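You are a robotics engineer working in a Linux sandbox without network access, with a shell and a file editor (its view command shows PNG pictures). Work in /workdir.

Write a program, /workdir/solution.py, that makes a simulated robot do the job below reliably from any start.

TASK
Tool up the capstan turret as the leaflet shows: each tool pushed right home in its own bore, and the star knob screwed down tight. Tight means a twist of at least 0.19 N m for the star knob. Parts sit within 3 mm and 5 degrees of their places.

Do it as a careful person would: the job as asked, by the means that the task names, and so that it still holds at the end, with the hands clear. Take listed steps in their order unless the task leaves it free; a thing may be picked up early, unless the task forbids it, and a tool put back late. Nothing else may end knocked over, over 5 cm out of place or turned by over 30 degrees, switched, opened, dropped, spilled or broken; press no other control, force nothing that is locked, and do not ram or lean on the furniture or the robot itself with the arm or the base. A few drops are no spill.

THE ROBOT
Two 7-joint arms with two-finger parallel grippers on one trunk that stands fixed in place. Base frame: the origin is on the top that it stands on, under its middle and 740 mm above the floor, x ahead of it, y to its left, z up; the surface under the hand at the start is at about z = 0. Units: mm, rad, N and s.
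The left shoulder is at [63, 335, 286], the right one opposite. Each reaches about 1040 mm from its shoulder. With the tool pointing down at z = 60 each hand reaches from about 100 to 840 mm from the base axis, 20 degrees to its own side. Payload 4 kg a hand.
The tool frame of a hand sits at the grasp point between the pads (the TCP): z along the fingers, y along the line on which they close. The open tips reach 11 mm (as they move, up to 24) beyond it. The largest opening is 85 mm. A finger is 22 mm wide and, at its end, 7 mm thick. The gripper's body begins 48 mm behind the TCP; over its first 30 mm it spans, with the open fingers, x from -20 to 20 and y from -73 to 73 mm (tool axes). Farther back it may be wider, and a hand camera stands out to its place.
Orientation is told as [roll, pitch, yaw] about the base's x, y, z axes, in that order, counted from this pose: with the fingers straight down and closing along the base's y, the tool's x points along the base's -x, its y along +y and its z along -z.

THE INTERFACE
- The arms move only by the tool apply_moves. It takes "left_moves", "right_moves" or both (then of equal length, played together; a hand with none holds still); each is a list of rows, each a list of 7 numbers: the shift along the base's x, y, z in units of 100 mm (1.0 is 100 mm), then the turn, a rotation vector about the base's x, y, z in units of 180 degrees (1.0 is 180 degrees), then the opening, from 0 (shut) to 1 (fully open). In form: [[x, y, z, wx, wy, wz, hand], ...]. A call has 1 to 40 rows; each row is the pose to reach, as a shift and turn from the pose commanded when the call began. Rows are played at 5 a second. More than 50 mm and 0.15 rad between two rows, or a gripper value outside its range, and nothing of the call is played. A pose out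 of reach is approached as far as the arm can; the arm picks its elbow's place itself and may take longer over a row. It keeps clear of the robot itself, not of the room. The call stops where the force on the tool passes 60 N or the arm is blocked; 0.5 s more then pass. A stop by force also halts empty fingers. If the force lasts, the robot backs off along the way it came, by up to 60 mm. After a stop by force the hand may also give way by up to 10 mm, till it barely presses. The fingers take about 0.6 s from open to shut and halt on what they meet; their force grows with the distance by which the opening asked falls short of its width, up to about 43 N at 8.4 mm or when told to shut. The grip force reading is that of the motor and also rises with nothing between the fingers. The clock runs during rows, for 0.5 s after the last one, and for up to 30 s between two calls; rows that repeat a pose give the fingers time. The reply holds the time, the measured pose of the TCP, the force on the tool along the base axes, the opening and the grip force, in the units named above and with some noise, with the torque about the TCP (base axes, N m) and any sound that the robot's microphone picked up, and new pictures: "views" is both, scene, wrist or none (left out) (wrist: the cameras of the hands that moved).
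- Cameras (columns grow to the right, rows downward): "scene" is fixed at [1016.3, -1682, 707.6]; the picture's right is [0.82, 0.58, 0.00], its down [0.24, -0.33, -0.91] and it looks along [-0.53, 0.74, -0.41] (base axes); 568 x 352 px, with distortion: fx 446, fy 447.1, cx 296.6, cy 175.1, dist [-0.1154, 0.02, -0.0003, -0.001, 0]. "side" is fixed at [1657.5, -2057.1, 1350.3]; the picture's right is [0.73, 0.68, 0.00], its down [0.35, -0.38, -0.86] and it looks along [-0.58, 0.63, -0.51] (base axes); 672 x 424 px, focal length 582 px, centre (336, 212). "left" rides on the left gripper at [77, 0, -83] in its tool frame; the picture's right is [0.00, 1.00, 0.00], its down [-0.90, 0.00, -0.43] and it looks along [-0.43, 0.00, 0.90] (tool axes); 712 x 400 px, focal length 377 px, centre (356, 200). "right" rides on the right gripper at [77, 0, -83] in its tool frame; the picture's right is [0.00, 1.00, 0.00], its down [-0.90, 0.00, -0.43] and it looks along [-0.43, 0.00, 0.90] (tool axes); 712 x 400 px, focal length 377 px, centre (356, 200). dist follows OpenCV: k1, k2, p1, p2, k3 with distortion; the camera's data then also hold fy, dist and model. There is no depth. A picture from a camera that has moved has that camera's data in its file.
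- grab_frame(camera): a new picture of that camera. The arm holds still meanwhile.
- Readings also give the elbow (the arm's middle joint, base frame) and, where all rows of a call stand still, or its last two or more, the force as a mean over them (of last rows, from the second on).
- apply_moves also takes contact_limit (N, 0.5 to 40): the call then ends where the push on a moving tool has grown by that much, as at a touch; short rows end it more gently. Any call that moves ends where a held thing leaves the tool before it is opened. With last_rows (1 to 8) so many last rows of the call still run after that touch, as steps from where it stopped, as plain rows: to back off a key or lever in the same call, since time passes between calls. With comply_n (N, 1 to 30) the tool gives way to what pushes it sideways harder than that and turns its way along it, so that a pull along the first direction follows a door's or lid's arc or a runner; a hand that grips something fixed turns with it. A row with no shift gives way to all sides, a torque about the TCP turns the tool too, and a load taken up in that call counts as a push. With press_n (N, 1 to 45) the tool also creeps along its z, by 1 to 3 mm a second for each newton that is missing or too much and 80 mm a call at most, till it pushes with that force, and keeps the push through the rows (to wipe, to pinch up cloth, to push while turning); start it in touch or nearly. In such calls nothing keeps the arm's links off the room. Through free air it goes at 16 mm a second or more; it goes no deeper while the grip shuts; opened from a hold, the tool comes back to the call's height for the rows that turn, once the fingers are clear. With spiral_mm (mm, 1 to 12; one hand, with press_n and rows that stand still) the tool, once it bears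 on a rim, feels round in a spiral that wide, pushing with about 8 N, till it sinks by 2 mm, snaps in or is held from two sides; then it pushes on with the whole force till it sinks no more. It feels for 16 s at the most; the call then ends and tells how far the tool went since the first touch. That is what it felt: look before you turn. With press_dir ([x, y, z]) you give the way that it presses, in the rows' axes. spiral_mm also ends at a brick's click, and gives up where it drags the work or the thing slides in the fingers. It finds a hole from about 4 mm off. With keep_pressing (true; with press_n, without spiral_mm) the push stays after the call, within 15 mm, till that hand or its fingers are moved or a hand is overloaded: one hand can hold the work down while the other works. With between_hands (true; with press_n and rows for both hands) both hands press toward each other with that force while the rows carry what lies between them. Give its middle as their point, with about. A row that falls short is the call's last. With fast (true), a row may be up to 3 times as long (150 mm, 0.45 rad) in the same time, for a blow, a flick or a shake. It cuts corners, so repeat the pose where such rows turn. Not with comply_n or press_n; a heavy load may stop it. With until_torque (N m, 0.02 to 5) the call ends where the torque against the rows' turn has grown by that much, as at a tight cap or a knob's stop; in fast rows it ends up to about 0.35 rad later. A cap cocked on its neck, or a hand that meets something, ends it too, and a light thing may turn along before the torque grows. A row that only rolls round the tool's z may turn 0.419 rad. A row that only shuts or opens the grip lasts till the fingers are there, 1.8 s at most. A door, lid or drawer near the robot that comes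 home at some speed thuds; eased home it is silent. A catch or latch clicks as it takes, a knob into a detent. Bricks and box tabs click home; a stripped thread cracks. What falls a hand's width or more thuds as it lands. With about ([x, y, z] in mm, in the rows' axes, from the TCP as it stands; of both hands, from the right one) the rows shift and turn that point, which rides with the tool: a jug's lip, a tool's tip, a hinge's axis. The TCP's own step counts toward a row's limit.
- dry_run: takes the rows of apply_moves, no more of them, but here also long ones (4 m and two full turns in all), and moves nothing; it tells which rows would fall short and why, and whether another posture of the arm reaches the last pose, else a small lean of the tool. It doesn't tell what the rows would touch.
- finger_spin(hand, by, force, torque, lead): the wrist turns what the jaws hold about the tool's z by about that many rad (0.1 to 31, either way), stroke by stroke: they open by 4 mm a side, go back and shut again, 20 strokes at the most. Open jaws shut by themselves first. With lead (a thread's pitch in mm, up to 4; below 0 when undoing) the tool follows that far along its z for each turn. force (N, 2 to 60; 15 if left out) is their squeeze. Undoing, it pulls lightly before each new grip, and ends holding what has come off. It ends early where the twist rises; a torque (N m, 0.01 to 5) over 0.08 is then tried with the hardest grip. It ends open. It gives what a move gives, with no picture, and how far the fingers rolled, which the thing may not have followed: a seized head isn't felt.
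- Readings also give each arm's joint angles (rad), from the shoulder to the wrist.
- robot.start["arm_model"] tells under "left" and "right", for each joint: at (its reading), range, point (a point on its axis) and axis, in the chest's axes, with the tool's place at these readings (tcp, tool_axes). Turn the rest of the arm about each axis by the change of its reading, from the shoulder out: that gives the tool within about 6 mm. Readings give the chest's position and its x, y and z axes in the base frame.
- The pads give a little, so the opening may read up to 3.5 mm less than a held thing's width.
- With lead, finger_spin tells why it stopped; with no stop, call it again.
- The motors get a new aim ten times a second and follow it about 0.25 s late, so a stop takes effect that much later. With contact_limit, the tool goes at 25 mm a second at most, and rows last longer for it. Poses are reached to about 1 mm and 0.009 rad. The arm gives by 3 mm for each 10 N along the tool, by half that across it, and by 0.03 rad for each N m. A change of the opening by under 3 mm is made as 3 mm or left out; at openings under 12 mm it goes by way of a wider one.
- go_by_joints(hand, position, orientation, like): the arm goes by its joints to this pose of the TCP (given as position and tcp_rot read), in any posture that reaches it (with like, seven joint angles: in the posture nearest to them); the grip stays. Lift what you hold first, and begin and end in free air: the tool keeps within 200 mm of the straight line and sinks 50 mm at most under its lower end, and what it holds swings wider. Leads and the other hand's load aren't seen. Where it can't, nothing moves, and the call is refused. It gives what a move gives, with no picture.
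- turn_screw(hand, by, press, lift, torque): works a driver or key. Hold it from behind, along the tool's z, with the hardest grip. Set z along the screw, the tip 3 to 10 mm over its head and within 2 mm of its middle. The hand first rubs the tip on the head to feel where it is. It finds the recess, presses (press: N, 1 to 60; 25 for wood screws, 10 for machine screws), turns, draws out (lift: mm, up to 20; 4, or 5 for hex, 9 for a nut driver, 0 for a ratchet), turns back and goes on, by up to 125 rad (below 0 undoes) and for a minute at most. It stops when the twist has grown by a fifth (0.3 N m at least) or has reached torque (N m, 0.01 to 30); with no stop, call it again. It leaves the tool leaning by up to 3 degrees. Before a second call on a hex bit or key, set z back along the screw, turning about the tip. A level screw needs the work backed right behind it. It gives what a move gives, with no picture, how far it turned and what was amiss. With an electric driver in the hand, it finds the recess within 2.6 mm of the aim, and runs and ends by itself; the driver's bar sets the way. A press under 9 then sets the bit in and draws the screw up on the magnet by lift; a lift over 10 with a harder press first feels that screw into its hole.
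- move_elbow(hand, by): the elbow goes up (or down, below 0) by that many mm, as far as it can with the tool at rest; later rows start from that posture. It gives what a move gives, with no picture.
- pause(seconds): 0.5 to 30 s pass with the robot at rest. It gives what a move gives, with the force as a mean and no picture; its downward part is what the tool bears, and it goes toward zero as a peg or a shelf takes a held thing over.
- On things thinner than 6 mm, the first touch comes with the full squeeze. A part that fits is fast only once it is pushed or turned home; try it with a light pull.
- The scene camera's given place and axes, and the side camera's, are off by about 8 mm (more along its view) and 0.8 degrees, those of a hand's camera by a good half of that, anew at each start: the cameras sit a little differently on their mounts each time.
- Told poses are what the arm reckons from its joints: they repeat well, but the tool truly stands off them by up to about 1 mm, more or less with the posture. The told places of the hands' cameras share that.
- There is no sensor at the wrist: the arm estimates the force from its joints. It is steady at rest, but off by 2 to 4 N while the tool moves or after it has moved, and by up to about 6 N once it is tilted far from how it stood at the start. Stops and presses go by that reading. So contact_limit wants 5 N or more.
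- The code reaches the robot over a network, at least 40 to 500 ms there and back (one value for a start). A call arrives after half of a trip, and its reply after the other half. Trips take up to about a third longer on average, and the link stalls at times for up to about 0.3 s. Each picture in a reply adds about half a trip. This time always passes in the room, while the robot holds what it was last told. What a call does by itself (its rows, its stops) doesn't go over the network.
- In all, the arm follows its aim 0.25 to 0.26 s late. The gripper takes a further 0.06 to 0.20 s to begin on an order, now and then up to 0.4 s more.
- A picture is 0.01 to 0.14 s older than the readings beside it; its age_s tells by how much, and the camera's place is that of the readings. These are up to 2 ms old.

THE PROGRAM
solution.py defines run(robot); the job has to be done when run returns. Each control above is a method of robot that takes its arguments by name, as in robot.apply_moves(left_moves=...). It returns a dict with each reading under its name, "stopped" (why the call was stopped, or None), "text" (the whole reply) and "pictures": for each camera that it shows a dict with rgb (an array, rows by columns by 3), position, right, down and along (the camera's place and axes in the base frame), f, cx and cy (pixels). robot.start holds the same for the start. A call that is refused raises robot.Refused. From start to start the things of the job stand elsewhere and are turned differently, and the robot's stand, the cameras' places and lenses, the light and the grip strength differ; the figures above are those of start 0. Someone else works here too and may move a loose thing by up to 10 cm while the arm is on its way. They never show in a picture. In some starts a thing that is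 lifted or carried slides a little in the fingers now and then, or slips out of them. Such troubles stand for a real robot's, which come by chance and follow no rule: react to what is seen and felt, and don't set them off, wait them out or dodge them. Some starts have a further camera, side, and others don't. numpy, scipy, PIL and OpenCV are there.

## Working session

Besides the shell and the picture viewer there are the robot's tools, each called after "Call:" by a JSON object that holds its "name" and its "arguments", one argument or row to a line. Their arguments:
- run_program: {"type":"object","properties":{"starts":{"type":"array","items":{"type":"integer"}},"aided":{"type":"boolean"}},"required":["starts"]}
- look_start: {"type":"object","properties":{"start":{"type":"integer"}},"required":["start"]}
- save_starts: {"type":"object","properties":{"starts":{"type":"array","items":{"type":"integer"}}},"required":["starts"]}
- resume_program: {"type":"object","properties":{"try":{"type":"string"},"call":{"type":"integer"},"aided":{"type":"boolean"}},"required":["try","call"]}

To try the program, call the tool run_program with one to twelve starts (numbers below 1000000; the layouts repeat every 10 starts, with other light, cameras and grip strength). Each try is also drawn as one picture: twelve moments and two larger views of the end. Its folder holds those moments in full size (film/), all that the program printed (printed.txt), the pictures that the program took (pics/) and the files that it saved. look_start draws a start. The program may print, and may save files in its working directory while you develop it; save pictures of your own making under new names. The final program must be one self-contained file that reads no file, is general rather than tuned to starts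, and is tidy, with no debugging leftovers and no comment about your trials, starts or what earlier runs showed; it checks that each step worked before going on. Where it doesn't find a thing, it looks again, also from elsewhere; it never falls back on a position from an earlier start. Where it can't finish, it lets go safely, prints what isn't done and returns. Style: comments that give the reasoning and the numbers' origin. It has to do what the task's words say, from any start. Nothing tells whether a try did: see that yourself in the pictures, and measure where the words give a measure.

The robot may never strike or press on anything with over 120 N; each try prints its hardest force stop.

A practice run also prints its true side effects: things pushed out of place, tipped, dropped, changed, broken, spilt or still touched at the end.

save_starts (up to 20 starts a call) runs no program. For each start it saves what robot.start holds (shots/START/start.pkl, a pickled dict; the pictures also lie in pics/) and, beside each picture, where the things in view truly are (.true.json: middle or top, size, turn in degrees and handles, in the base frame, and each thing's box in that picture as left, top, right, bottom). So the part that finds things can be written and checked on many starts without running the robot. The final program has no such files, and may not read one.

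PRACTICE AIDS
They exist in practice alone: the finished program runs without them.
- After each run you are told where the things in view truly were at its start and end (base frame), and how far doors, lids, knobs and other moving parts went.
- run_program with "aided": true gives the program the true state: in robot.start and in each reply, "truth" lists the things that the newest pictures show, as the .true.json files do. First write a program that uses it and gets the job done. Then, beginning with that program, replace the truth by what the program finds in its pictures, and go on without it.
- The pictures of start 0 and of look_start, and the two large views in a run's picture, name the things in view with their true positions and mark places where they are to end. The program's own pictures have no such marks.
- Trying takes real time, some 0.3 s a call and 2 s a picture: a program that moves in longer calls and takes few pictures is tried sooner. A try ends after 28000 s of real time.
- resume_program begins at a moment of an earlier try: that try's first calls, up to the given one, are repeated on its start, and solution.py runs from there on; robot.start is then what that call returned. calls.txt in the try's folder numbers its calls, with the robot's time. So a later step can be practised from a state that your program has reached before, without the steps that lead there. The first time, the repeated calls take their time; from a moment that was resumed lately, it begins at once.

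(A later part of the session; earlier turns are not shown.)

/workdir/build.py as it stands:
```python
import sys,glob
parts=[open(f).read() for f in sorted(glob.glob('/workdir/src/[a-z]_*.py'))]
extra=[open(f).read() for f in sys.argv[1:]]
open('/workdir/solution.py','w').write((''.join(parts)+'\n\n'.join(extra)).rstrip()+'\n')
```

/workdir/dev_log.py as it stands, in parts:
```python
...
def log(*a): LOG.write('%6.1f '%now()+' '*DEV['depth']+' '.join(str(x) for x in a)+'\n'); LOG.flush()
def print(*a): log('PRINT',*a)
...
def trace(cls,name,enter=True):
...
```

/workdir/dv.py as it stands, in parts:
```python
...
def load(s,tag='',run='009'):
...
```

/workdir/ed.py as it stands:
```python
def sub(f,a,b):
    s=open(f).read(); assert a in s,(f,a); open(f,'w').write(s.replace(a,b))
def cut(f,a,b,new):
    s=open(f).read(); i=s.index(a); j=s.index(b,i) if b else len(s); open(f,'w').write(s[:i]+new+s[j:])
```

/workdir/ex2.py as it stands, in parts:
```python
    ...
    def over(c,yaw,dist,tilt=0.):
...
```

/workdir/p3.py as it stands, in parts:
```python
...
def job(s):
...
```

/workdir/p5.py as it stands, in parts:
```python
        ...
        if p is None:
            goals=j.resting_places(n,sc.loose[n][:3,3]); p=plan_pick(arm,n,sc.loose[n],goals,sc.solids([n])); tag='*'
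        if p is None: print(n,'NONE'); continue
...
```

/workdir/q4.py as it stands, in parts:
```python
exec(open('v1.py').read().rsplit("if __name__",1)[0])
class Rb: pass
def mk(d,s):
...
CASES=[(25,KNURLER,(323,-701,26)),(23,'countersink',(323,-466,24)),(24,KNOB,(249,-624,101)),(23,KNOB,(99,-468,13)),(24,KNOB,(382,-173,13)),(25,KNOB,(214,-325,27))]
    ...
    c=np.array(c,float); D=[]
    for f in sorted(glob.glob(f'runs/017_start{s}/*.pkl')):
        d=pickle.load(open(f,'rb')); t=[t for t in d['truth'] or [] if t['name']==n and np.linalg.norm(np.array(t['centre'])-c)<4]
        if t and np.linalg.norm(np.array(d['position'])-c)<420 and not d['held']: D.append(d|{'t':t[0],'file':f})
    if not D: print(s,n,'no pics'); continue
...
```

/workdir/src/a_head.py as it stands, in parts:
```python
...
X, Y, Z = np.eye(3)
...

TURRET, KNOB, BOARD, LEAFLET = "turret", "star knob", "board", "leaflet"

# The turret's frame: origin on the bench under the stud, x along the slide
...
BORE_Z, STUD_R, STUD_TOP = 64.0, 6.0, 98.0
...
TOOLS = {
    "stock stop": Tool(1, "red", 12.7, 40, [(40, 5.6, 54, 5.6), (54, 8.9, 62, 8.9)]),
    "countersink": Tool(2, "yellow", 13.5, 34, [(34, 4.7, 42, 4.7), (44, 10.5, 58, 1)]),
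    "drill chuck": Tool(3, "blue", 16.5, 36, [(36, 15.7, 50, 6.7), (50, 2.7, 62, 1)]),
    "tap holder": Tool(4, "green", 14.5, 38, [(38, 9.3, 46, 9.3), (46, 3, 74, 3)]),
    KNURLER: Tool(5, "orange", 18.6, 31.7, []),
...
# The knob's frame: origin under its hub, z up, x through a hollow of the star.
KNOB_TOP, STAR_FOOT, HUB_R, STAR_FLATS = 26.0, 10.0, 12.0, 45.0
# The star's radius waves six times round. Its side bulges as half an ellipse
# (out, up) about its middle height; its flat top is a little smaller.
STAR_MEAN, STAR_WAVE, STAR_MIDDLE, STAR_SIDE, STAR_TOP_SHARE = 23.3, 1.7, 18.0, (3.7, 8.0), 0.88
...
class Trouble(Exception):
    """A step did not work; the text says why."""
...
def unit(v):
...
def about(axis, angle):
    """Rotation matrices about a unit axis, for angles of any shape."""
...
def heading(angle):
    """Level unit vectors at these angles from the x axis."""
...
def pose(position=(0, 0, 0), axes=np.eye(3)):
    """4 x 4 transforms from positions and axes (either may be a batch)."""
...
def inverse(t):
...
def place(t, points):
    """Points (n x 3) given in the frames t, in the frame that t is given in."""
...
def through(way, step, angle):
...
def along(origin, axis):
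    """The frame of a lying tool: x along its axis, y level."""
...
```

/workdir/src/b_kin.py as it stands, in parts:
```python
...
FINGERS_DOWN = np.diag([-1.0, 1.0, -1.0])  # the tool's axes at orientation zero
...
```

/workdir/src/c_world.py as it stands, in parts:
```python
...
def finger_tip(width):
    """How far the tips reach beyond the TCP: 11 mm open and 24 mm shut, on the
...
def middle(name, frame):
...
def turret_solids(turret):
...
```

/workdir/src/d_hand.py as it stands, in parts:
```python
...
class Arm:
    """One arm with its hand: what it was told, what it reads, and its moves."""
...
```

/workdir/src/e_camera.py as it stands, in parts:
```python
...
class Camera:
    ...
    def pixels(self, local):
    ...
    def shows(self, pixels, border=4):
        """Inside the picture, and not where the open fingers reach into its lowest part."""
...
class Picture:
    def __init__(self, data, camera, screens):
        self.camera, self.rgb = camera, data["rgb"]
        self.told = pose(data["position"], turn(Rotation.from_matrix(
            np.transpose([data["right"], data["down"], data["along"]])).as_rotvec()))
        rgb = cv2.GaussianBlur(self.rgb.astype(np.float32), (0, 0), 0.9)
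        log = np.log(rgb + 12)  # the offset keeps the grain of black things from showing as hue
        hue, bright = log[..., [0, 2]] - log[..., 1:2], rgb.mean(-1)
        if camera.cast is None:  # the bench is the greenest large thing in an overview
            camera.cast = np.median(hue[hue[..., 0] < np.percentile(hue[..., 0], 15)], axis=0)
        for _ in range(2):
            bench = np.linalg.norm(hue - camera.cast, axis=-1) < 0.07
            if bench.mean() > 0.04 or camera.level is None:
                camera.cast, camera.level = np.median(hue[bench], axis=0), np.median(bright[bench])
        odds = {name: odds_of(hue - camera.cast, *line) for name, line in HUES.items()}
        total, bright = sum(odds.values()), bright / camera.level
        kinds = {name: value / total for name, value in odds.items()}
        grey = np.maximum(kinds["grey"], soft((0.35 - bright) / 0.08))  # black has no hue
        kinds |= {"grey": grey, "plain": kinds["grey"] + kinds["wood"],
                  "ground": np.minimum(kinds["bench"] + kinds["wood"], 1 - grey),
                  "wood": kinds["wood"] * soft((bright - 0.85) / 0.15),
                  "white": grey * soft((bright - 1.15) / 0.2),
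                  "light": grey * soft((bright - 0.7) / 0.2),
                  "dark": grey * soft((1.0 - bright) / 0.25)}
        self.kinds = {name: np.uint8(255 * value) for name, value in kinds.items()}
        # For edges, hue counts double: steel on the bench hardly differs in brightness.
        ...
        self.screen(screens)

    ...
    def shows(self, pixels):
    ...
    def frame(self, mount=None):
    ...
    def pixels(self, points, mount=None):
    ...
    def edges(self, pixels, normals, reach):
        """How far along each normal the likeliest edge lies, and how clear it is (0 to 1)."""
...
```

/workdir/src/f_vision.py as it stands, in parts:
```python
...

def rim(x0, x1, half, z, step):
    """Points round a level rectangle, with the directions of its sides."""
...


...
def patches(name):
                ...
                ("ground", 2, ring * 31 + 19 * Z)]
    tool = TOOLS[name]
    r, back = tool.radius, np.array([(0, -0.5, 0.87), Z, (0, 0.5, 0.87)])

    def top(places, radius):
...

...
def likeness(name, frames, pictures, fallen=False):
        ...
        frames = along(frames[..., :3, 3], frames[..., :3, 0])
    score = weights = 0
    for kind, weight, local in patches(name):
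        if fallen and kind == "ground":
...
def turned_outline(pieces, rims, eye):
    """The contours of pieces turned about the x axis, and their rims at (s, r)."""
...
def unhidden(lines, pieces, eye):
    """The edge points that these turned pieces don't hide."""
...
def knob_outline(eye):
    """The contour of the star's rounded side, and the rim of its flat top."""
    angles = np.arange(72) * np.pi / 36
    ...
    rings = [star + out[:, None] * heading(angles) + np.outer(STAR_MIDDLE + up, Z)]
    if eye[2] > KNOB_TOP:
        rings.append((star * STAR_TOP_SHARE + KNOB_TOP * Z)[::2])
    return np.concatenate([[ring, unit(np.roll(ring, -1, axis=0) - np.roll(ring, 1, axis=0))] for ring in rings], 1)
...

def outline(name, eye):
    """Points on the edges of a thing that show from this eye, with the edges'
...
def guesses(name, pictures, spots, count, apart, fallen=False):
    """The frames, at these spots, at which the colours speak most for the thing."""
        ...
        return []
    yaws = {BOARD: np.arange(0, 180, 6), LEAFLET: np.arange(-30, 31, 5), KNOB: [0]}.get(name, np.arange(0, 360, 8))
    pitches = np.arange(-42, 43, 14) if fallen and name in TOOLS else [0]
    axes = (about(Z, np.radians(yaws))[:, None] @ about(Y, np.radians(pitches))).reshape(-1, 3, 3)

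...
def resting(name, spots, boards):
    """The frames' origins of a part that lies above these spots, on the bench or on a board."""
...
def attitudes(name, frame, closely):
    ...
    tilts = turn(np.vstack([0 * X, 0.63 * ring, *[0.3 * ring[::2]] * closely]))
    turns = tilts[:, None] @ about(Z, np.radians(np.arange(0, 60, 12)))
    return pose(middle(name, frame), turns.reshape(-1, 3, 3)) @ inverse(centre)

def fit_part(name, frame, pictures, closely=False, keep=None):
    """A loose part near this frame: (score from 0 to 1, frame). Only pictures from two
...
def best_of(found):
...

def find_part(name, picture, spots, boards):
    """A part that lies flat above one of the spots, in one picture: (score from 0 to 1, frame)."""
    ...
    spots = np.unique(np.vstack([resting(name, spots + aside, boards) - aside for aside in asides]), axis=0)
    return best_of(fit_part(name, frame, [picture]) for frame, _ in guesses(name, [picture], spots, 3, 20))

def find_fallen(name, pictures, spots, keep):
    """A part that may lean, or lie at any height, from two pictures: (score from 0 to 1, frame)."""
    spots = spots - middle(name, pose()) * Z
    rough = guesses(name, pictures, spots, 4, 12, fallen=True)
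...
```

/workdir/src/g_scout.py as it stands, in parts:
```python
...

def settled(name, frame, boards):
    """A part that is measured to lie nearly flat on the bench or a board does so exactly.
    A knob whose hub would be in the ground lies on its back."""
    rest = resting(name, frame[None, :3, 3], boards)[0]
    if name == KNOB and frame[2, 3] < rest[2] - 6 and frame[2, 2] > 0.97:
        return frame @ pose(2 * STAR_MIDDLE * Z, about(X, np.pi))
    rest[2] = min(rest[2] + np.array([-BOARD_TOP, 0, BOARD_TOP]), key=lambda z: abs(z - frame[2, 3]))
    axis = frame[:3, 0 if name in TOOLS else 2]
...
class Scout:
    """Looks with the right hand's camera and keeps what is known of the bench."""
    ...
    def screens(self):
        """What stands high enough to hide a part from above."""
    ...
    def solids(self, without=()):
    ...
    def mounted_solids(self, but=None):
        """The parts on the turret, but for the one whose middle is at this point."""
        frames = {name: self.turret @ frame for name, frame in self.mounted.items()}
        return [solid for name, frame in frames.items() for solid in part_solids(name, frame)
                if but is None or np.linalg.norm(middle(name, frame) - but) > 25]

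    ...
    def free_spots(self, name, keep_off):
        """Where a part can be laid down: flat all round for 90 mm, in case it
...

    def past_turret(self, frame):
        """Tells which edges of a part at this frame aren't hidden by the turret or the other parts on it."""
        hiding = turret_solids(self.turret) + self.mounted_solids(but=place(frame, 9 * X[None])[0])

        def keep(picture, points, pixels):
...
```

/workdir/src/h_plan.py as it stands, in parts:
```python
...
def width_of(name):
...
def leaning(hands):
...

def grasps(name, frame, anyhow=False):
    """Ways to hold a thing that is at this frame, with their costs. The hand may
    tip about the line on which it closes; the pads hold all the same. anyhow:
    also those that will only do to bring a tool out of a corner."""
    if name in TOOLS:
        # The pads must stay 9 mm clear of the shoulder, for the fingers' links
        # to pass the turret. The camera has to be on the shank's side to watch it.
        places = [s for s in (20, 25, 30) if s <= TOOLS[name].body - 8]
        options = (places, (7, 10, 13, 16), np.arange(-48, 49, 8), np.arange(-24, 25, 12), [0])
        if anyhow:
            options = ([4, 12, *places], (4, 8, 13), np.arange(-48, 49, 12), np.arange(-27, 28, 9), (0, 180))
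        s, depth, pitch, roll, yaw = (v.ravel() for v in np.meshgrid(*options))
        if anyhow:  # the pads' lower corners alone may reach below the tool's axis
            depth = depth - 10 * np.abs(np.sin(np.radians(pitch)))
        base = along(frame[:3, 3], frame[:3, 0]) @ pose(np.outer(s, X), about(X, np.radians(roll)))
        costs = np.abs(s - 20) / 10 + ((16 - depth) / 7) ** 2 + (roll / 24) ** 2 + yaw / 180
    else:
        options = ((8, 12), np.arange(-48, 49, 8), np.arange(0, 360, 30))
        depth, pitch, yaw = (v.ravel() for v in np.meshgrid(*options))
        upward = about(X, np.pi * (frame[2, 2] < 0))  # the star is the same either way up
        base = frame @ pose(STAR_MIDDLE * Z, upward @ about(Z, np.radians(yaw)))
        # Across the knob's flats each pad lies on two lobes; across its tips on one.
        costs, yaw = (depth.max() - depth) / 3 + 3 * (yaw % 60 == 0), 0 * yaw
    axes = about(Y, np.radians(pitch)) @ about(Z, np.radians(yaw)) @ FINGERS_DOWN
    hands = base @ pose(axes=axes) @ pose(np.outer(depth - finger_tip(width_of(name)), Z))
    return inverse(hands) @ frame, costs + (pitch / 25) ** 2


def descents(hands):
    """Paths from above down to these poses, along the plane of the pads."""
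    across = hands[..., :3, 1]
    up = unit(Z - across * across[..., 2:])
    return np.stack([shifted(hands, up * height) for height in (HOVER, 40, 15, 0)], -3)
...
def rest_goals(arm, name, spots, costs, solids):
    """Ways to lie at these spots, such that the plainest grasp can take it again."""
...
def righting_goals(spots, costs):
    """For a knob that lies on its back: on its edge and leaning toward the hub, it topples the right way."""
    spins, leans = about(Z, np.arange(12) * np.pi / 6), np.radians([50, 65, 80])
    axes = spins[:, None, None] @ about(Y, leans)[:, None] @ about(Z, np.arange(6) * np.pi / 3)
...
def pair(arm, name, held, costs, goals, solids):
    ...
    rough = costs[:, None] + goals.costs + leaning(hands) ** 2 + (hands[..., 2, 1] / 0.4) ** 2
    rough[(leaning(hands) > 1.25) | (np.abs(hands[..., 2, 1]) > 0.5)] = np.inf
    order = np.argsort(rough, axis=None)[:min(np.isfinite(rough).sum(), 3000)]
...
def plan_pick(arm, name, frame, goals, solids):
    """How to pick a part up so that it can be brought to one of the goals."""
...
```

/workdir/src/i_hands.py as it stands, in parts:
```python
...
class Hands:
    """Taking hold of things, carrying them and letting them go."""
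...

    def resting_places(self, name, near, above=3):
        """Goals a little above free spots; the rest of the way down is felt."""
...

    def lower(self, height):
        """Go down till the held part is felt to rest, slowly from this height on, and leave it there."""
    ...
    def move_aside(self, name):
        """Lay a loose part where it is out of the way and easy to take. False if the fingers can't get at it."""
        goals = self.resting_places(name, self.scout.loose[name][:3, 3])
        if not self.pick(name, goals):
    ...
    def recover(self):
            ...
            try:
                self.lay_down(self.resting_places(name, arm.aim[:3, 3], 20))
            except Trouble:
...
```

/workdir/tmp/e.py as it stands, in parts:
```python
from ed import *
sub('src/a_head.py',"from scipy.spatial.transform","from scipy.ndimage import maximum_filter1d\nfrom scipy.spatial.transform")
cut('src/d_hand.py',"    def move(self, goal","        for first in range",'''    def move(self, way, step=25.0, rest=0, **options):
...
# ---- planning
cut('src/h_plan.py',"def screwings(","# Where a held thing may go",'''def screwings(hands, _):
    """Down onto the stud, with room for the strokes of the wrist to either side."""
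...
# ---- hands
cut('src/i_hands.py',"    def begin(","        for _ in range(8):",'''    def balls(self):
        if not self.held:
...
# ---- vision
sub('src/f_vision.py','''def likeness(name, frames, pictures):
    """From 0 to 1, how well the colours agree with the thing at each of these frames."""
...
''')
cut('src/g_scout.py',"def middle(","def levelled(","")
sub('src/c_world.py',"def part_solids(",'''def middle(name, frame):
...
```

```bash
cd /workdir && PYTHONPATH=. python - <<'EOF'
from ed import *
sub('src/a_head.py','TURRET, KNOB, BOARD, LEAFLET = "turret", "star knob", "board", "leaflet"','TURRET, KNOB, BOARD, LEAFLET = "turret", "star knob", "board", "leaflet"\nOVERTURNED = "star knob on its back"')
sub('src/a_head.py','KNOB_TOP, STAR_FOOT, HUB_R, STAR_FLATS = 26.0, 10.0, 12.0, 45.0','KNOB_TOP, STAR_FOOT, HUB_R, STAR_FLATS = 26.0, 10.0, 12.0, 45.0\n# Between that frame and the one that stands upright when the knob lies on its back, either way.\nFLIP = np.array([[1, 0, 0, 0], [0, -1, 0, 0], [0, 0, -1, KNOB_TOP], [0, 0, 0, 1]])')
sub('src/e_camera.py','''                  "wood": kinds["wood"] * soft''','''                  "brass": kinds["yellow"] + kinds["orange"] + kinds["wood"],
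                  "wood": kinds["wood"] * soft''')
f='src/f_vision.py'
sub(f,'''    tool = TOOLS[name]
    r, back =''','''    if name == OVERTURNED:
        return [("brass", 1, ring * 9 + KNOB_TOP * Z), ("grey", 1.5, ring * 18 + (KNOB_TOP - STAR_FOOT) * Z),
                ("ground", 1.5, ring * 31 + 7 * Z)]
    tool = TOOLS[name]
    r, back =''')
sub(f,'''    score = weights = 0
    for kind''','''    elif name == KNOB and (frames[..., 2, 2] < 0).all():
        name, frames = OVERTURNED, frames @ FLIP
    score = weights = 0
    for kind''')
cut(f,'    if eye[2] > KNOB_TOP:\n        rings','def outline(','''    if abs(eye[2] - STAR_MIDDLE) > STAR_SIDE[1]:
        rings.append((star * STAR_TOP_SHARE + (KNOB_TOP if eye[2] > KNOB_TOP else STAR_FOOT) * Z)[::2])
    lines = np.concatenate([[ring, unit(np.roll(ring, -1, axis=0) - np.roll(ring, 1, axis=0))] for ring in rings], 1)
    if eye[2] > 0:
        return lines
    # From below, the hub and its bore show. Rolling the coordinates lays its axis along x.
    hub, eye = [(0.4, HUB_R, STAR_FOOT, HUB_R)], np.roll(eye, 1)
    lines = [np.roll(lines, 1, -1), turned_outline(hub, [(0.4, HUB_R), (0.3, STUD_R)], eye)]
    return np.roll(unhidden(np.concatenate(lines, 1), hub, eye), -1, -1)


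''')
sub(f,'"""The contour of the star\'s rounded side, and the rim of its flat top."""','"""The contour of the star\'s rounded side, and the rim of the flat face that shows."""')
sub(f,'def rim(x0','RAY_STEPS = (0.6, 1.5, 3, 6, 10, 15, 22, 30, 40, 55, 70)  # where a line of sight is tested for what hides it\n\n\ndef rim(x0')
sub(f,'''    yaws = {BOARD: np.arange(0, 180, 6), LEAFLET: np.arange(-30, 31, 5), KNOB: [0]}.get(name, np.arange(0, 360, 8))
''','''    yaws = {BOARD: np.arange(0, 180, 6), LEAFLET: np.arange(-30, 31, 5),
            KNOB: [0], OVERTURNED: [0]}.get(name, np.arange(0, 360, 8))
''')
sub(f,'''    turns = tilts[:, None] @ about(Z, np.radians(np.arange(0, 60, 12)))
''','''    turns = tilts[:, None] @ about(Z, np.radians(np.arange(0, 60, 12))) @ about(X, np.pi * (frame[2, 2] < 0))
''')
sub(f,'''def find_part(name''','''def part_guesses(name, *arguments):
    frames = [frame for frame, _ in guesses(name, *arguments)]
    return frames + [frame @ FLIP for frame, _ in (guesses(OVERTURNED, *arguments) if name == KNOB else [])]


def find_part(name''')
sub(f,'for frame, _ in guesses(name, [picture], spots, 3, 20))','for frame in part_guesses(name, [picture], spots, 3, 20))')
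cut(f,'    spots = spots - middle(name, pose()) * Z',None,'''    rough = part_guesses(name, pictures, spots - middle(name, pose()) * Z, 4, 12, True)
    return best_of(fit_part(name, frame, pictures, True, keep) for frame in rough)


''')
cut('src/g_scout.py','def settled(','    rest[2] = min(','''def settled(name, frame, boards):
    """A part that is measured to lie nearly flat on the bench or a board does so exactly."""
    if name == KNOB and frame[2, 2] < 0:
        return settled(name, frame @ FLIP, boards) @ FLIP
    rest = resting(name, frame[None, :3, 3], boards)[0]
''')
sub('src/g_scout.py','''    def past_turret(self, frame):
        """Tells which edges of a part at this frame aren't hidden by the turret or the other parts on it."""
        hiding = turret_solids(self.turret) + self.mounted_solids(but=place(frame, 9 * X[None])[0])
''','''    def past_turret(self, frame):
        """Tells which edges of a part at this frame aren't hidden by the turret or the other parts on it."""
        hiding = turret_solids(self.turret) + self.mounted_solids(but=frame[:3, 3])
''')
sub('src/g_scout.py','but for the one whose middle is at this point','but for one that is at this point')
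sub('src/g_scout.py','np.linalg.norm(middle(name, frame) - but) > 25]','np.linalg.norm(middle(name, frame) - but) > 33]')
cut('src/h_plan.py','def grasps(','def descents(','''def grasps(name, frame, anyhow=False):
    """Ways to hold a thing that is at this frame, with their costs. The hand may
    tip about the line on which it closes; the pads hold all the same. anyhow:
    also those that will only do to bring it out of a corner, or to turn it over."""
    pitches = np.arange(-60, 61, 12) if anyhow else np.arange(-48, 49, 8)
    if name in TOOLS:
        # The pads must stay 9 mm clear of the shoulder, for the fingers' links
        # to pass the turret. The camera has to be on the shank's side to watch it.
        places = [s for s in (20, 25, 30) if s <= TOOLS[name].body - 8]
        options = (places, (7, 10, 13, 16), pitches, np.arange(-24, 25, 12), [0])
        if anyhow:
            options = ([6, 13, *places], (5, 8, 13), pitches, np.arange(-27, 28, 9), (0, 180))
        s, depth, pitch, roll, yaw = (v.ravel() for v in np.meshgrid(*options))
        base = along(frame[:3, 3], frame[:3, 0]) @ pose(np.outer(s, X), about(X, np.radians(roll)))
        costs = np.abs(s - 20) / 10 + ((16 - depth) / 7) ** 2 + (roll / 24) ** 2 + yaw / 180
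    else:
        options = ((6, 9, 12) if anyhow else (8, 12), pitches, np.arange(0, 360, 30))
        depth, pitch, yaw = (v.ravel() for v in np.meshgrid(*options))
        upward = about(X, np.pi * (frame[2, 2] < 0))  # the star is the same either way up
        base = frame @ pose(STAR_MIDDLE * Z, upward @ about(Z, np.radians(yaw)))
        # Across the knob's flats each pad lies on two lobes; across its tips on one.
        costs, yaw = (depth.max() - depth) / 3 + 3 * (yaw % 60 == 0), 0 * yaw
    axes, tip = about(Y, np.radians(pitch)) @ about(Z, np.radians(yaw)) @ FINGERS_DOWN, finger_tip(width_of(name))
    if anyhow:  # only the pads' lower corners, 11 mm off their middle, need reach so deep
        corners = np.outer(-11 * np.clip(2 * axes[:, 2, 0], -1, 1), X) + tip * Z
        hands = base @ pose(np.outer(-depth, Z), axes) @ pose(-corners)
    else:
        hands = base @ pose(axes=axes) @ pose(np.outer(depth - tip, Z))
    return inverse(hands) @ frame, costs + (pitch / 25) ** 2


''')
sub('src/h_plan.py','np.radians([50, 65, 80])','np.radians([45, 55, 65])')
sub('src/h_plan.py','(leaning(hands) > 1.25)','(leaning(hands) > 1.35)')
cut('src/i_hands.py','    def resting_places(','    def lower(','''    def resting_places(self, name, frame, above=3):
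        """For a part that is at this frame, goals a little above free spots; the rest of the way down is felt."""
        scout = self.scout
        spots = scout.free_spots(name, [scout.turret[:3, 3], *self.keep_off])
        if not len(spots):
            raise Trouble(f"there is no room to lay the {name} down")
        costs = np.linalg.norm(spots - frame[:3, 3], axis=1) / 200
        if name == KNOB and frame[2, 2] < -0.5:
            return righting_goals(spots[np.argsort(costs)[:6]], np.sort(costs)[:6])
        return rest_goals(self.arm, name, spots + above * Z, costs, scout.solids([name]))

''')
sub('src/i_hands.py','self.resting_places(name, self.scout.loose[name][:3, 3])','self.resting_places(name, self.scout.loose[name])')
sub('src/i_hands.py','self.resting_places(name, arm.aim[:3, 3], 20)','self.resting_places(name, arm.aim @ self.grasp, 8)')
sub('p3.py','j.resting_places(n,sc.loose[n][:3,3])','j.resting_places(n,sc.loose[n])')
sub('p5.py','j.resting_places(n,sc.loose[n][:3,3])','j.resting_places(n,sc.loose[n])')
sub('q4.py',"if t and np.linalg.norm(np.array(d['position'])-c)<420","if t and 150<np.linalg.norm(np.array(d['position'])-c)<420")
EOF
grep -n "RAY_STEPS =" src/*.py; python q4.py
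```

```text
src/f_vision.py:4:RAY_STEPS = (0.6, 1.5, 3, 6, 10, 15, 22, 30, 40, 55, 70)  # where a line of sight is tested for what hides it
25 knurling head 8 ['037_locate.pkl', '057_locate.pkl'] [np.float64(181.0), np.float64(183.0)] [74.0, 37.0, 37.0] 25.0
   flat 0.22 [-0.9   3.37 -9.63 -7.2   0.2 ]
   flat 0.25 [ 5.75  1.84 -4.29 12.6  -4.21]
   fallen 0.65 [  0.02   0.06   0.35   0.25 -24.36] 3.4s 0.7760484635336466
23 countersink 8 ['153_locate.pkl', '485_locate.pkl'] [np.float64(177.0), np.float64(179.0)] [86.0, 27.0, 27.0] -88.0
   flat 0.23 [ 2.11 -8.03 -8.62 -7.89 -1.32]
   flat 0.21 [ 1.57  1.53 -8.25 -1.02  2.29]
   fallen 0.67 [  0.61  -0.02   0.57   0.48 -29.47] 2.5s 0.8705006954116522
24 star knob 8 ['fit_turret.pkl', 'fit_turret.pkl'] [np.float64(229.0), np.float64(238.0)] [45.0, 49.0, 26.0] -30.0
   flat 0.21 [-77.46 -22.   -88.64 -26.35  35.12]
   flat 0.25 [-61.34 124.1  -89.33   4.17 137.56]
   fallen 0.46 [ -0.74  -0.57   0.72   0.47 178.19] 5.7s -0.999502207757044
23 star knob 8 ['561_locate.pkl', '567_locate.pkl'] [np.float64(185.0), np.float64(187.0)] [45.0, 49.0, 26.0] 175.0
   flat 0.61 [  0.91   0.75   1.26   0.05 176.81]
   flat 0.46 [  0.76   1.03   1.54  -0.38 178.57]
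   fallen 0.43 [  0.89   0.68   1.88  -0.16 178.26] 5.8s -0.999540492483157
24 star knob 8 ['338_locate.pkl', '345_locate.pkl'] [np.float64(186.0), np.float64(186.0)] [45.0, 49.0, 26.0] -153.0
   flat 0.51 [ -0.11   0.42   1.54   0.22 179.01]
   flat 0.75 [ -0.47   0.4    2.03  -0.06 177.95]
   fallen 0.53 [ -0.33   0.32   1.52  -0.11 178.45] 6.0s -0.9996329228005627
25 star knob 8 ['378_locate.pkl', '380_locate.pkl'] [np.float64(186.0), np.float64(186.0)] [45.0, 49.0, 26.0] -81.0
   flat 0.58 [ -0.54   0.81  -0.31  -0.38 173.68]
   flat 0.50 [ -0.2   -0.17   0.53  -0.73 175.84]
   fallen 0.51 [ -0.27   0.03   0.99  -0.58 175.48] 5.8s -0.9968922909307814
```

View /workdir/tmp/m.png

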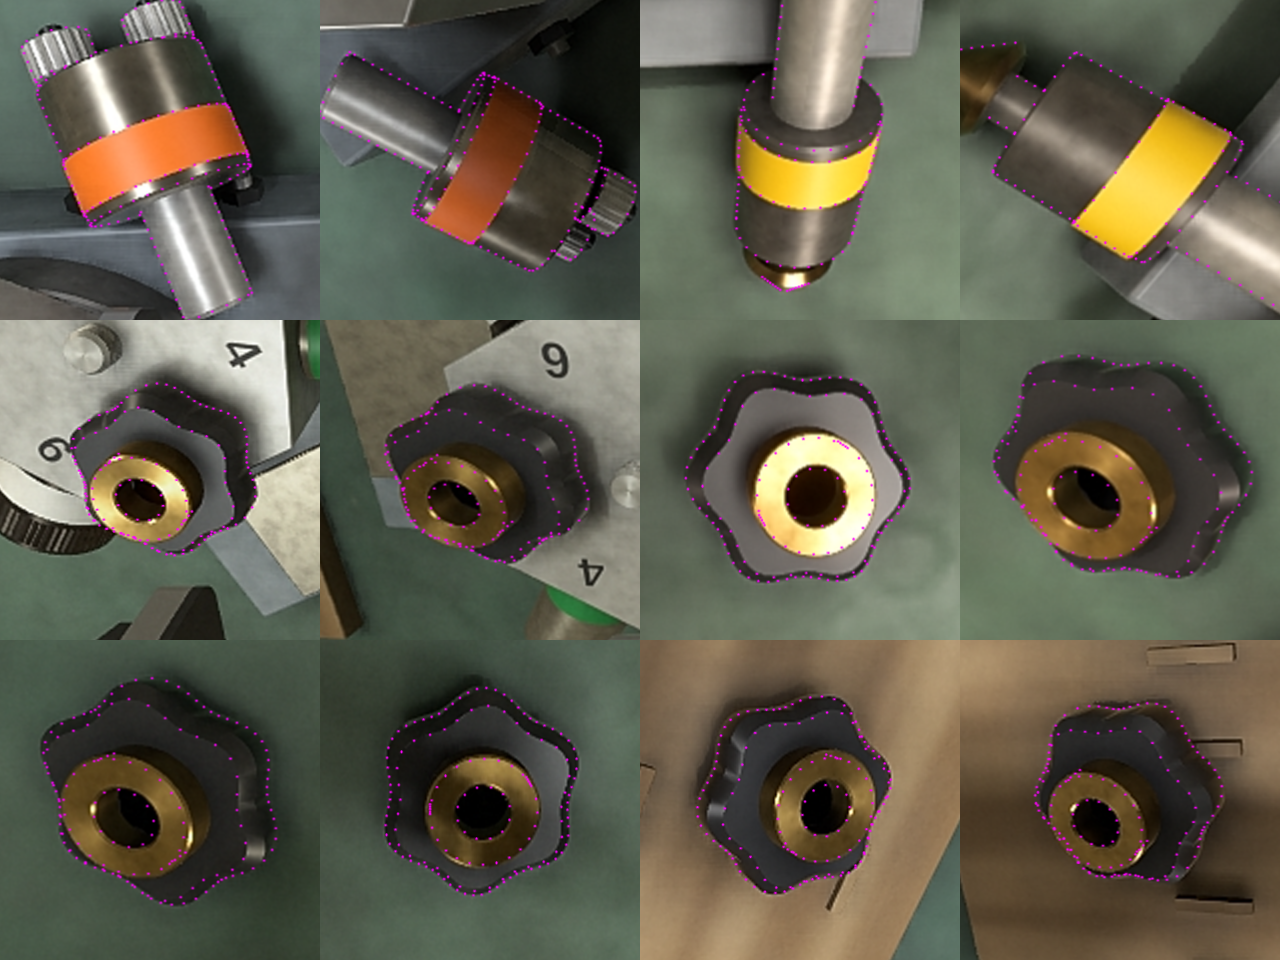

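```bash
cd /workdir && cat > tmp/t.py <<'EOF'
exec(open('q4.py').read().rsplit("if __name__",1)[0])
ang=np.arange(48)*np.pi/24
for s,n,c in CASES[3:5]:
    c=np.array(c,float); k=0
    for f in sorted(glob.glob(f'runs/017_start{s}/*.pkl')):
        d=pickle.load(open(f,'rb')); t=[t for t in d['truth'] or [] if t['name']==n and np.linalg.norm(np.array(t['centre'])-c)<4]
        if t and 150<np.linalg.norm(np.array(d['position'])-c)<220 and not d['held'] and 'mount' in d:
            sc=mk(d,s); p=Picture(d,sc.camera,sc.screens()); k+=1
            if k>5: break
            out=[]
            for r0,z in((6.3,26),(12.7,26)):
                pts=np.array(t[0]['centre'])*[1,1,0]+z*Z+r0*heading(ang); px=p.pixels(pts); dpx=p.pixels(pts+heading(ang))-px
                off,cl=p.edges(px,unit(dpx),3); r=r0+off/np.linalg.norm(dpx,axis=1)
                A=np.c_[np.ones(48),np.cos(ang),np.sin(ang)]; w=cl.copy()
                for _ in range(5): x=np.linalg.lstsq(A*w[:,None],r*w,rcond=None)[0]; w=cl/(1+((A@x-r)/.3)**2)
                out.append(x)
            print(s,out)
EOF
python tmp/t.py
```

```text
23 [array([6.56, 0.71, 0.59]), array([12.64,  0.67,  0.51])]
23 [array([6.25, 0.4 , 0.77]), array([12.87,  0.44,  0.74])]
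23 [array([6.14, 0.57, 0.81]), array([12.85,  0.59,  0.82])]
23 [array([6.57, 0.96, 0.73]), array([12.6 ,  0.92,  0.66])]
23 [array([6.26, 0.45, 0.6 ]), array([12.91,  0.44,  0.7 ])]
24 [array([ 6.31, -0.42,  0.54]), array([12.96, -0.38,  0.53])]
24 [array([ 6.53, -0.45,  0.38]), array([12.71, -0.46,  0.44])]
24 [array([ 6.31, -0.5 ,  0.77]), array([12.78, -0.6 ,  0.89])]
24 [array([ 6.43, -0.7 ,  0.38]), array([12.95, -0.63,  0.4 ])]
24 [array([ 6.37, -0.64,  0.33]), array([12.95, -0.6 ,  0.29])]
```

```bash
cd /workdir && PYTHONPATH=. python - <<'EOF'
from ed import *
sub('src/a_head.py','26.0, 10.0, 12.0, 45.0','26.0, 10.0, 13.0, 45.0')
sub('src/f_vision.py','[(0.4, HUB_R), (0.3, STUD_R)]','[(0.4, HUB_R), (0.3, STUD_R + 0.3)]')
EOF
cat > dev_slip.py <<'EOF'
RNG=np.random.default_rng(int(time.time()*1000)%100000); DROPS={}
QUOTA=lambda n: 3 if n==KNOB else 1
_move=Arm.move
def move(self,way,step=25.0,rest=0,**o):
    j=DEV['job']; name=j and j.held
    if isinstance(way,list) and name and DEV['tag'] in('insert','set_knob','carry') and DEV.get('final') and DROPS.get(name,0)<QUOTA(name):
        DROPS[name]=DROPS.get(name,0)+1
        rows=through([self.aim,*way],10,0.1); k=int(len(rows)*RNG.uniform(0.75 if name==KNOB else 0.03,1))
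        k=max(1,min(k,len(rows)-2)); r=_move(self,rows[:k],10.5)
        if r: return r
        log('DROP',name,'row %d/%d'%(k,len(rows)),'at',middle(name,self.pose@j.grasp).round())
        self.opening=self.width+8; _move(self,rows[k:k+3],10.5); self.opening=0.; _move(self,self.aim,rest=5); DEV['dropped']=name
        return 'dev drop'
    return _move(self,way,step,rest,**o)
Arm.move=move
_carry=Hands.carry
def carry(self,goals):
    DEV['final']=goals.paths is not set_downs; old=DEV['tag']; DEV['tag']='carry'
    try: return _carry(self,goals)
    finally: DEV['tag']=old
Hands.carry=carry
_sh=Scout.shoot
def sh(self):
    DEV['truth'].pop(DEV.get('dropped'),None); p=_sh(self); t=DEV['truth'].get(DEV.get('dropped'))
    if t: log('LANDED',t['name'],t['centre'],t['yaw']); DEV['dropped']=None
    return p
Scout.shoot=sh
EOF
cat >> dev_log.py <<'EOF'
trace(Scout,'study',False); trace(Scout,'caught',False)
_pc=plan_carry
def plan_carry(*a):
    t0=time.process_time(); w=_pc(*a); log('carry way',w and len(w),w and 'z %.0f..%.0f'%(min(t[2,3] for t in w),max(t[2,3] for t in w)),'cpu %.1f'%(time.process_time()-t0)); return w
_re=Arm.reaches
def reaches(self,path):
    r=_re(self,path)
    if not r: log('DRY RUN FAILS',len(path),self.robot.dry_run(**{self.side + "_moves": self.rows(path)})["text"][:400])
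    return r
Arm.reaches=reaches
EOF
python q4.py | grep fallen; cat > p6.py <<'EOF'
exec(open("p3.py").read().rsplit("if __name__",1)[0])
for s in (10,13,14):
    j=job(s); sc=j.scout; arm=j.arm; sc.loose={}
    for c in [(99,-468,0),(382,-173,0),(214,-325,0),(400,-800,0),(*(sc.turret[:2,3]+[30,10]),88)]:
        c=np.array(c,float); c=c if c[2] else resting(KNOB,c[None],sc.boards)[0]
        f=sc.loose[KNOB]=pose(c,about(Z,.3))@FLIP; t0=time.time(); g=j.resting_places(KNOB,f)
        p=plan_pick(arm,KNOB,f,g,sc.solids([KNOB]))
        print(s,c,p and 'lean at pick %.0f, at goal %.0f, knob %.0f'%(np.degrees(leaning(p.path[0])),np.degrees(leaning(p.goal@inverse(p.grasp))),np.degrees(np.arccos(p.goal[2,2]))),'%.1fs'%(time.time()-t0))
EOF
python p6.py; python p3.py
```

```text
   fallen 0.65 [  0.02   0.06   0.35   0.25 -24.36] 3.6s 0.7760484635336466
   fallen 0.67 [  0.61  -0.02   0.57   0.48 -29.47] 2.5s 0.8705006954116522
   fallen 0.53 [ -0.57  -0.5    0.39   0.18 179.24] 5.7s -0.9999129002460172
   fallen 0.50 [  0.91   0.78   1.51  -0.07 179.39] 5.8s -0.9999999999999789
   fallen 0.65 [ -0.37   0.22   1.02  -0.05 179.52] 5.9s -0.9999999999999951
   fallen 0.58 [ -0.34  -0.02   0.69  -0.69 174.05] 5.9s -0.9946126142370221
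10 [  99. -468.    0.] lean at pick 48, at goal 67, knob 65 0.5s
10 [ 382. -173.    0.] lean at pick 48, at goal 67, knob 65 0.7s
10 [ 214. -325.   12.] lean at pick 48, at goal 67, knob 65 0.9s
10 [ 400. -800.    0.] lean at pick 48, at goal 67, knob 65 1.1s
10 [ 248.09 -653.94   88.  ] lean at pick 48, at goal 67, knob 65 1.1s
13 [  99. -468.    0.] lean at pick 60, at goal 55, knob 65 0.7s
13 [ 382. -173.    0.] lean at pick 48, at goal 67, knob 65 0.9s
13 [ 214. -325.    0.] None 0.2s
13 [ 400. -800.    0.] lean at pick 48, at goal 67, knob 65 0.7s
13 [ 230.91 -344.6    88.  ] lean at pick 48, at goal 67, knob 65 0.6s
14 [  99. -468.    0.] None 0.4s
14 [ 382. -173.    0.] lean at pick 48, at goal 67, knob 65 0.9s
14 [ 214. -325.   12.] lean at pick 48, at goal 67, knob 65 0.9s
14 [ 400. -800.    0.] lean at pick 48, at goal 67, knob 65 0.9s
14 [ 275.26 -651.29   88.  ] lean at pick 48, at goal 67, knob 65 1.1s
10 shift None 2s: cou p0 r0 f0|sto p0 r0 f0|dri p8 r0 f0|die p0 r0 f0|tap p16 r12 f0|knu p-16 r56 f0|sta p0 y0| 5s
11 shift None 2s: dri p0 r0 f0|die p0 r0 f0|knu p0 r-11 f0|cou p24 r0 f0|sto p0 r-12 f0|*[ 330. -170.]tap p12 r0 f0|sta p0 y0| 5s
12 shift None 2s: cou p0 r0 f0|dri p0 r0 f0|tap p8 r0 f0|knu p-8 r22 f0|sto p-16 r-12 f0|die p0 r0 f0|sta p0 y30| 8s
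13 shift [ 88.66 -15.47   0.  ] 7s: haul 44 *Noneknu NONE|sto p0 r0 f0|dri p0 r0 f0|die p0 r0 f0|cou p0 r0 f0|tap p-8 r0 f0|sta p0 y0| 9s
14 shift None 3s: cou p0 r0 f0|tap p0 r0 f0|sto p0 r0 f0|knu p0 r0 f0|die p0 r12 f0|dri p0 r12 f0|sta p0 y0| 7s
15 shift None 2s: knu p0 r178 f0|die p8 r0 f0|dri p0 r0 f0|sto p0 r0 f0|*[ 355. -145.]cou p0 r0 f0|tap p-24 r0 f0|*[ 330. -145.]sta p12 y0| 8s
16 shift None 2s: dri p0 r0 f0|die p0 r0 f0|cou p-24 r0 f0|knu p0 r175 f0|sto p0 r0 f0|tap p32 r0 f0|sta p0 y0| 5s
17 shift None 2s: dri p0 r0 f0|sto p0 r0 f0|knu p-8 r11 f0|cou p8 r0 f0|tap p0 r0 f0|die p0 r-24 f0|sta p0 y0| 5s
18 shift [88.14 18.19  0.  ] 7s: haul 44 sto p0 r0 f0|tap p0 r0 f0|knu p0 r-12 f0|die p0 r-12 f0|cou p0 r0 f0|dri p-8 r0 f0|sta p0 y30| 4s
19 shift [69.89 -3.94  0.  ] 5s: haul 40 tap p0 r0 f0|*[255. 180.]cou p-36 r18 f0|knu p32 r12 f0|dri p0 r0 f0|sto p0 r0 f0|die p0 r0 f0|sta p0 y0| 6s
```

```bash
cd /workdir && python build.py dev_log.py dev_slip.py && python -c "import solution" && rm -f log.txt
```

```text
(no output)
```

Call:
{"name": "run_program", "arguments": {
  "starts": [23,24,25,20],
  "aided": true
}}

```text
start 23: the program ran to its end; ended at 1747 s after 694 calls; force stops 0; side effects: none; picture: runs/018_start23/film.png
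truly, at the start (base frame, mm): capstan turret middle [200.0, -330.0, 49.0], turned 91.0 degrees; stock stop middle [286.0, -570.0, 25.0], turned -17.0 degrees; countersink middle [314.0, 126.0, 16.0], turned 62.0 degrees; drill chuck middle [276.0, -696.0, 29.0], turned -52.0 degrees; tap holder middle [45.0, 141.0, 15.0], turned -122.0 degrees; knurling head middle [323.0, -297.0, 19.0], turned -128.0 degrees; die holder middle [386.0, -23.0, 33.0], turned -157.0 degrees; star knob middle [297.0, 4.0, 25.0], turned 26.0 degrees; turret parts board middle [217.0, -637.0, 8.0], turned 87.0 degrees; turret parts board middle [237.0, -8.0, 8.0], turned 93.0 degrees
truly, at the end (base frame, mm): capstan turret middle [282.0, -341.0, 49.0], turned 92.0 degrees; stock stop middle [343.0, -397.0, 63.0], turned -28.0 degrees; countersink middle [147.0, -318.0, 14.0], turned 148.0 degrees; drill chuck middle [226.0, -402.0, 63.0], turned -148.0 degrees; tap holder middle [218.0, -332.0, 63.0], turned 152.0 degrees; knurling head middle [280.0, -307.0, 63.0], turned 92.0 degrees; die holder middle [328.0, -337.0, 64.0], turned 32.0 degrees; star knob middle [283.0, -366.0, 101.0], turned -100.0 degrees; brown postal box inner wall middle [352.0, 520.0, 2.0], turned to 0.0 degrees (shut 90.0, open 0.0); brown postal box wall top middle [330.0, 520.0, 2.0], turned to 0.0 degrees (shut 90.0, open 0.0); brown postal box left front ear middle [308.0, 420.0, 2.0], turned to 0.0 degrees (shut 90.0, open 0.0); brown postal box front wall middle [308.0, 520.0, 2.0], turned to -0.0 degrees (shut 90.0, open 0.0); brown postal box right front ear middle [309.0, 620.0, 2.0], turned to 0.0 degrees (shut 90.0, open 0.0); brown postal box left side middle [217.0, 419.0, 2.0], turned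 to 0.0 degrees (shut 90.0, open 0.0); brown postal box middle [217.0, 520.0, 2.0], turned 90.0 degrees; brown postal box right side middle [217.0, 621.0, 2.0], turned to 0.0 degrees (shut 90.0, open 0.0)
truly, parts that move: brown postal box left front ear turns from 90 (shut) to 0 (open) degrees: 0 at the start, 0 to 0 on the way, 0 at the end; brown postal box inner wall turns from 90 (shut) to 0 (open) degrees: 0 at the start, 0 to 0 on the way, 0 at the end; brown postal box wall top turns from 90 (shut) to 0 (open) degrees: 0 at the start, 0 to 0 on the way, 0 at the end; brown postal box front wall turns from 90 (shut) to 0 (open) degrees: -0 at the start, -0 to -0 on the way, -0 at the end; brown postal box right front ear turns from 90 (shut) to 0 (open) degrees: 0 at the start, 0 to 0 on the way, 0 at the end; brown postal box left side turns from 90 (shut) to 0 (open) degrees: 0 at the start, 0 to 0 on the way, 0 at the end; brown postal box right side turns from 90 (shut) to 0 (open) degrees: 0 at the start, 0 to 0 on the way, 0 at the end; brown postal box left back ear turns from 90 (shut) to 0 (open) degrees: 0 at the start, 0 to 0 on the way, 0 at the end

start 24: the program ran to its end; ended at 4094 s after 1470 calls; force stops 0; side effects: turret knob on the floor; picture: runs/018_start24/film.png
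truly, at the start (base frame, mm): capstan turret middle [246.0, -636.0, 49.0], turned 86.0 degrees; stock stop middle [114.0, -765.0, 13.0], turned 121.0 degrees; countersink middle [365.0, -664.0, 14.0], turned -77.0 degrees; drill chuck middle [432.0, -842.0, 17.0], turned -95.0 degrees; tap holder middle [120.0, -588.0, 15.0], turned 46.0 degrees; knurling head middle [411.0, -750.0, 19.0], turned -6.0 degrees; die holder middle [236.0, -438.0, 33.0], turned -121.0 degrees; star knob middle [386.0, -297.0, 25.0], turned 97.0 degrees; turret leaflet middle [-72.0, -632.0, 133.0], turned 83.0 degrees; brown postal box left front ear middle [358.0, 70.0, 2.0], turned to 0.0 degrees (shut 90.0, open 0.0); brown postal box left side middle [267.0, 69.0, 2.0], turned to 0.0 degrees (shut 90.0, open 0.0); brown postal box inner wall middle [402.0, 170.0, 2.0], turned to 0.0 degrees (shut 90.0, open 0.0); brown postal box wall top middle [380.0, 170.0, 2.0], turned to 0.0 degrees (shut 90.0, open 0.0)
truly, at the end (base frame, mm): 
truly, parts that move: brown postal box left front ear turns from 90 (shut) to 0 (open) degrees: 0 at the start, 0 to 0 on the way, 0 at the end; brown postal box left side turns from 90 (shut) to 0 (open) degrees: 0 at the start, 0 to 0 on the way, 0 at the end; brown postal box inner wall turns from 90 (shut) to 0 (open) degrees: 0 at the start, 0 to 0 on the way, 0 at the end; brown postal box wall top turns from 90 (shut) to 0 (open) degrees: 0 at the start, 0 to 0 on the way, 0 at the end; brown postal box front wall turns from 90 (shut) to 0 (open) degrees: -0 at the start, -0 to -0 on the way, -0 at the end; brown postal box right front ear turns from 90 (shut) to 0 (open) degrees: 0 at the start, 0 to 0 on the way, 0 at the end;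 brown postal box right side turns from 90 (shut) to 0 (open) degrees: 0 at the start, 0 to 0 on the way, 0 at the end; brown postal box left back ear turns from 90 (shut) to 0 (open) degrees: 0 at the start, 0 to 0 on the way, 0 at the end

start 25: the program ran to its end; ended at 5377 s after 2037 calls; force stops 0; side effects: post box was pushed out of place; picture: runs/018_start25/film.png
truly, at the start (base frame, mm): capstan turret middle [244.0, -639.0, 49.0], turned 94.0 degrees; stock stop middle [316.0, -953.0, 25.0], turned -176.0 degrees; countersink middle [459.0, -347.0, 14.0], turned 122.0 degrees; drill chuck middle [384.0, -852.0, 29.0], turned -105.0 degrees; tap holder middle [141.0, -235.0, 15.0], turned -118.0 degrees; knurling head middle [395.0, -664.0, 19.0], turned -151.0 degrees; die holder middle [123.0, -566.0, 21.0], turned -39.0 degrees; star knob middle [271.0, -274.0, 25.0], turned 47.0 degrees; turret parts board middle [256.0, -950.0, 8.0], turned 87.0 degrees; turret leaflet middle [-47.0, -686.0, 133.0], turned 91.0 degrees; brown postal box left front ear middle [358.0, 70.0, 2.0], turned to 0.0 degrees (shut 90.0, open 0.0); brown postal box left side middle [267.0, 69.0, 2.0], turned to 0.0 degrees (shut 90.0, open 0.0); brown postal box inner wall middle [402.0, 170.0, 2.0], turned to 0.0 degrees (shut 90.0, open 0.0); brown postal box wall top middle [380.0, 170.0, 2.0], turned to 0.0 degrees (shut 90.0, open 0.0); brown postal box front wall middle [357.0, 170.0, 2.0], turned to -0.0 degrees (shut 90.0, open 0.0)
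truly, at the end (base frame, mm): capstan turret middle [244.0, -639.0, 49.0], turned 94.0 degrees; stock stop middle [306.0, -694.0, 63.0], turned -26.0 degrees; countersink middle [250.0, -729.0, 63.0], turned -86.0 degrees; drill chuck middle [189.0, -702.0, 64.0], turned -146.0 degrees; tap holder middle [-70.0, -84.0, 15.0], turned -109.0 degrees; knurling head middle [241.0, -605.0, 63.0], turned 94.0 degrees; die holder middle [334.0, -120.0, 31.0], turned -68.0 degrees; star knob middle [245.0, -664.0, 101.0], turned 172.0 degrees; turret parts board middle [256.0, -952.0, 8.0], turned 87.0 degrees; turret leaflet middle [-47.0, -686.0, 133.0], turned 91.0 degrees; vee block middle [361.0, 416.0, 13.0], turned 66.0 degrees; brown postal box right front ear middle [327.0, 384.0, 2.0], turned to 0.2 degrees (shut 90.0, open 0.0); brown postal box inner wall middle [405.0, 308.0, 2.0], turned to 0.0 degrees (shut 90.0, open 0.0); brown postal box wall top middle [385.0, 299.0, 2.0], turned to 0.0 degrees (shut 90.0, open 0.0); brown postal box front wall middle [364.0, 291.0, 2.0], turned to 0.0 degrees (shut 90.0, open 0.0); setting block middle [253.0, 412.0, 10.0], turned 88.0 degrees
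truly, parts that move: brown postal box left front ear turns from 90 (shut) to 0 (open) degrees: 0 at the start, 0 to 0 on the way, 0 at the end; brown postal box left side turns from 90 (shut) to 0 (open) degrees: 0 at the start, 0 to 0 on the way, -0 at the end; brown postal box inner wall turns from 90 (shut) to 0 (open) degrees: 0 at the start, 0 to 0 on the way, 0 at the end; brown postal box wall top turns from 90 (shut) to 0 (open) degrees: 0 at the start, 0 to 0 on the way, 0 at the end; brown postal box front wall turns from 90 (shut) to 0 (open) degrees: -0 at the start, -0 to -0 on the way, 0 at the end; brown postal box right front ear turns from 90 (shut) to 0 (open) degrees: 0 at the start, 0 to 0.2 on the way, 0.2 at the end; brown postal box right side turns from 90 (shut) to 0 (open) degrees: 0 at the start, 0 to 0 on the way, 0 at the end; brown postal box left back ear turns from 90 (shut) to 0 (open) degrees: 0 at the start, 0 to 0 on the way, 0 at the end

start 20: the program ran to its end; ended at 4740 s after 1616 calls; force stops 0; side effects: none; picture: runs/018_start20/film.png
truly, at the start (base frame, mm): capstan turret middle [222.0, -639.0, 49.0], turned 81.0 degrees; stock stop middle [416.0, -786.0, 13.0], turned -76.0 degrees; countersink middle [345.0, -641.0, 14.0], turned -60.0 degrees; drill chuck middle [57.0, -878.0, 17.0], turned -89.0 degrees; tap holder middle [207.0, -268.0, 27.0], turned -15.0 degrees; knurling head middle [102.0, -1087.0, 19.0], turned -82.0 degrees; die holder middle [389.0, -444.0, 33.0], turned 93.0 degrees; star knob middle [392.0, -335.0, 25.0], turned 120.0 degrees; turret parts board middle [281.0, -369.0, 8.0], turned 85.0 degrees; brown postal box left front ear middle [358.0, 70.0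, 2.0], turned to 0.0 degrees (shut 90.0, open 0.0); brown postal box left side middle [267.0, 69.0, 2.0], turned to 0.0 degrees (shut 90.0, open 0.0); brown postal box inner wall middle [402.0, 170.0, 2.0], turned to 0.0 degrees (shut 90.0, open 0.0); brown postal box wall top middle [380.0, 170.0, 2.0], turned to 0.0 degrees (shut 90.0, open 0.0)
truly, at the end (base frame, mm): capstan turret middle [222.0, -639.0, 49.0], turned 81.0 degrees; stock stop middle [270.0, -706.0, 63.0], turned -39.0 degrees; countersink middle [208.0, -728.0, 63.0], turned -99.0 degrees; drill chuck middle [155.0, -688.0, 64.0], turned -159.0 degrees; tap holder middle [161.0, -618.0, 64.0], turned 141.0 degrees; knurling head middle [227.0, -605.0, 63.0], turned 81.0 degrees; die holder middle [367.0, -570.0, 31.0], turned -168.0 degrees; star knob middle [218.0, -664.0, 101.0], turned -81.0 degrees; turret leaflet middle [-66.0, -661.0, 133.0], turned 94.0 degrees; turret parts board middle [281.0, -369.0, 8.0], turned 85.0 degrees; brown postal box right front ear middle [358.0, 270.0, 2.0], turned to 0.0 degrees (shut 90.0, open 0.0); brown postal box right side middle [267.0, 271.0, 2.0], turned to 0.0 degrees (shut 90.0, open 0.0); brown postal box inner wall middle [402.0, 170.0, 2.0], turned to 0.0 degrees (shut 90.0, open 0.0); brown postal box wall top middle [380.0, 170.0, 2.0], turned to 0.0 degrees (shut 90.0, open 0.0); brown postal box front wall middle [358.0, 170.0, 2.0], turned to -0.0 degrees (shut 90.0, open 0.0)
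truly, parts that move: brown postal box left front ear turns from 90 (shut) to 0 (open) degrees: 0 at the start, 0 to 0 on the way, 0 at the end; brown postal box left side turns from 90 (shut) to 0 (open) degrees: 0 at the start, 0 to 0 on the way, 0 at the end; brown postal box inner wall turns from 90 (shut) to 0 (open) degrees: 0 at the start, 0 to 0 on the way, 0 at the end; brown postal box wall top turns from 90 (shut) to 0 (open) degrees: 0 at the start, 0 to 0 on the way, 0 at the end; brown postal box front wall turns from 90 (shut) to 0 (open) degrees: -0 at the start, -0 to -0 on the way, -0 at the end; brown postal box right front ear turns from 90 (shut) to 0 (open) degrees: 0 at the start, 0 to 0 on the way, 0 at the end; brown postal box right side turns from 90 (shut) to 0 (open) degrees: 0 at the start, 0 to 0 on the way, 0 at the end; brown postal box left back ear turns from 90 (shut) to 0 (open) degrees: 0 at the start, 0 to 0 on the way, 0 at the end
```

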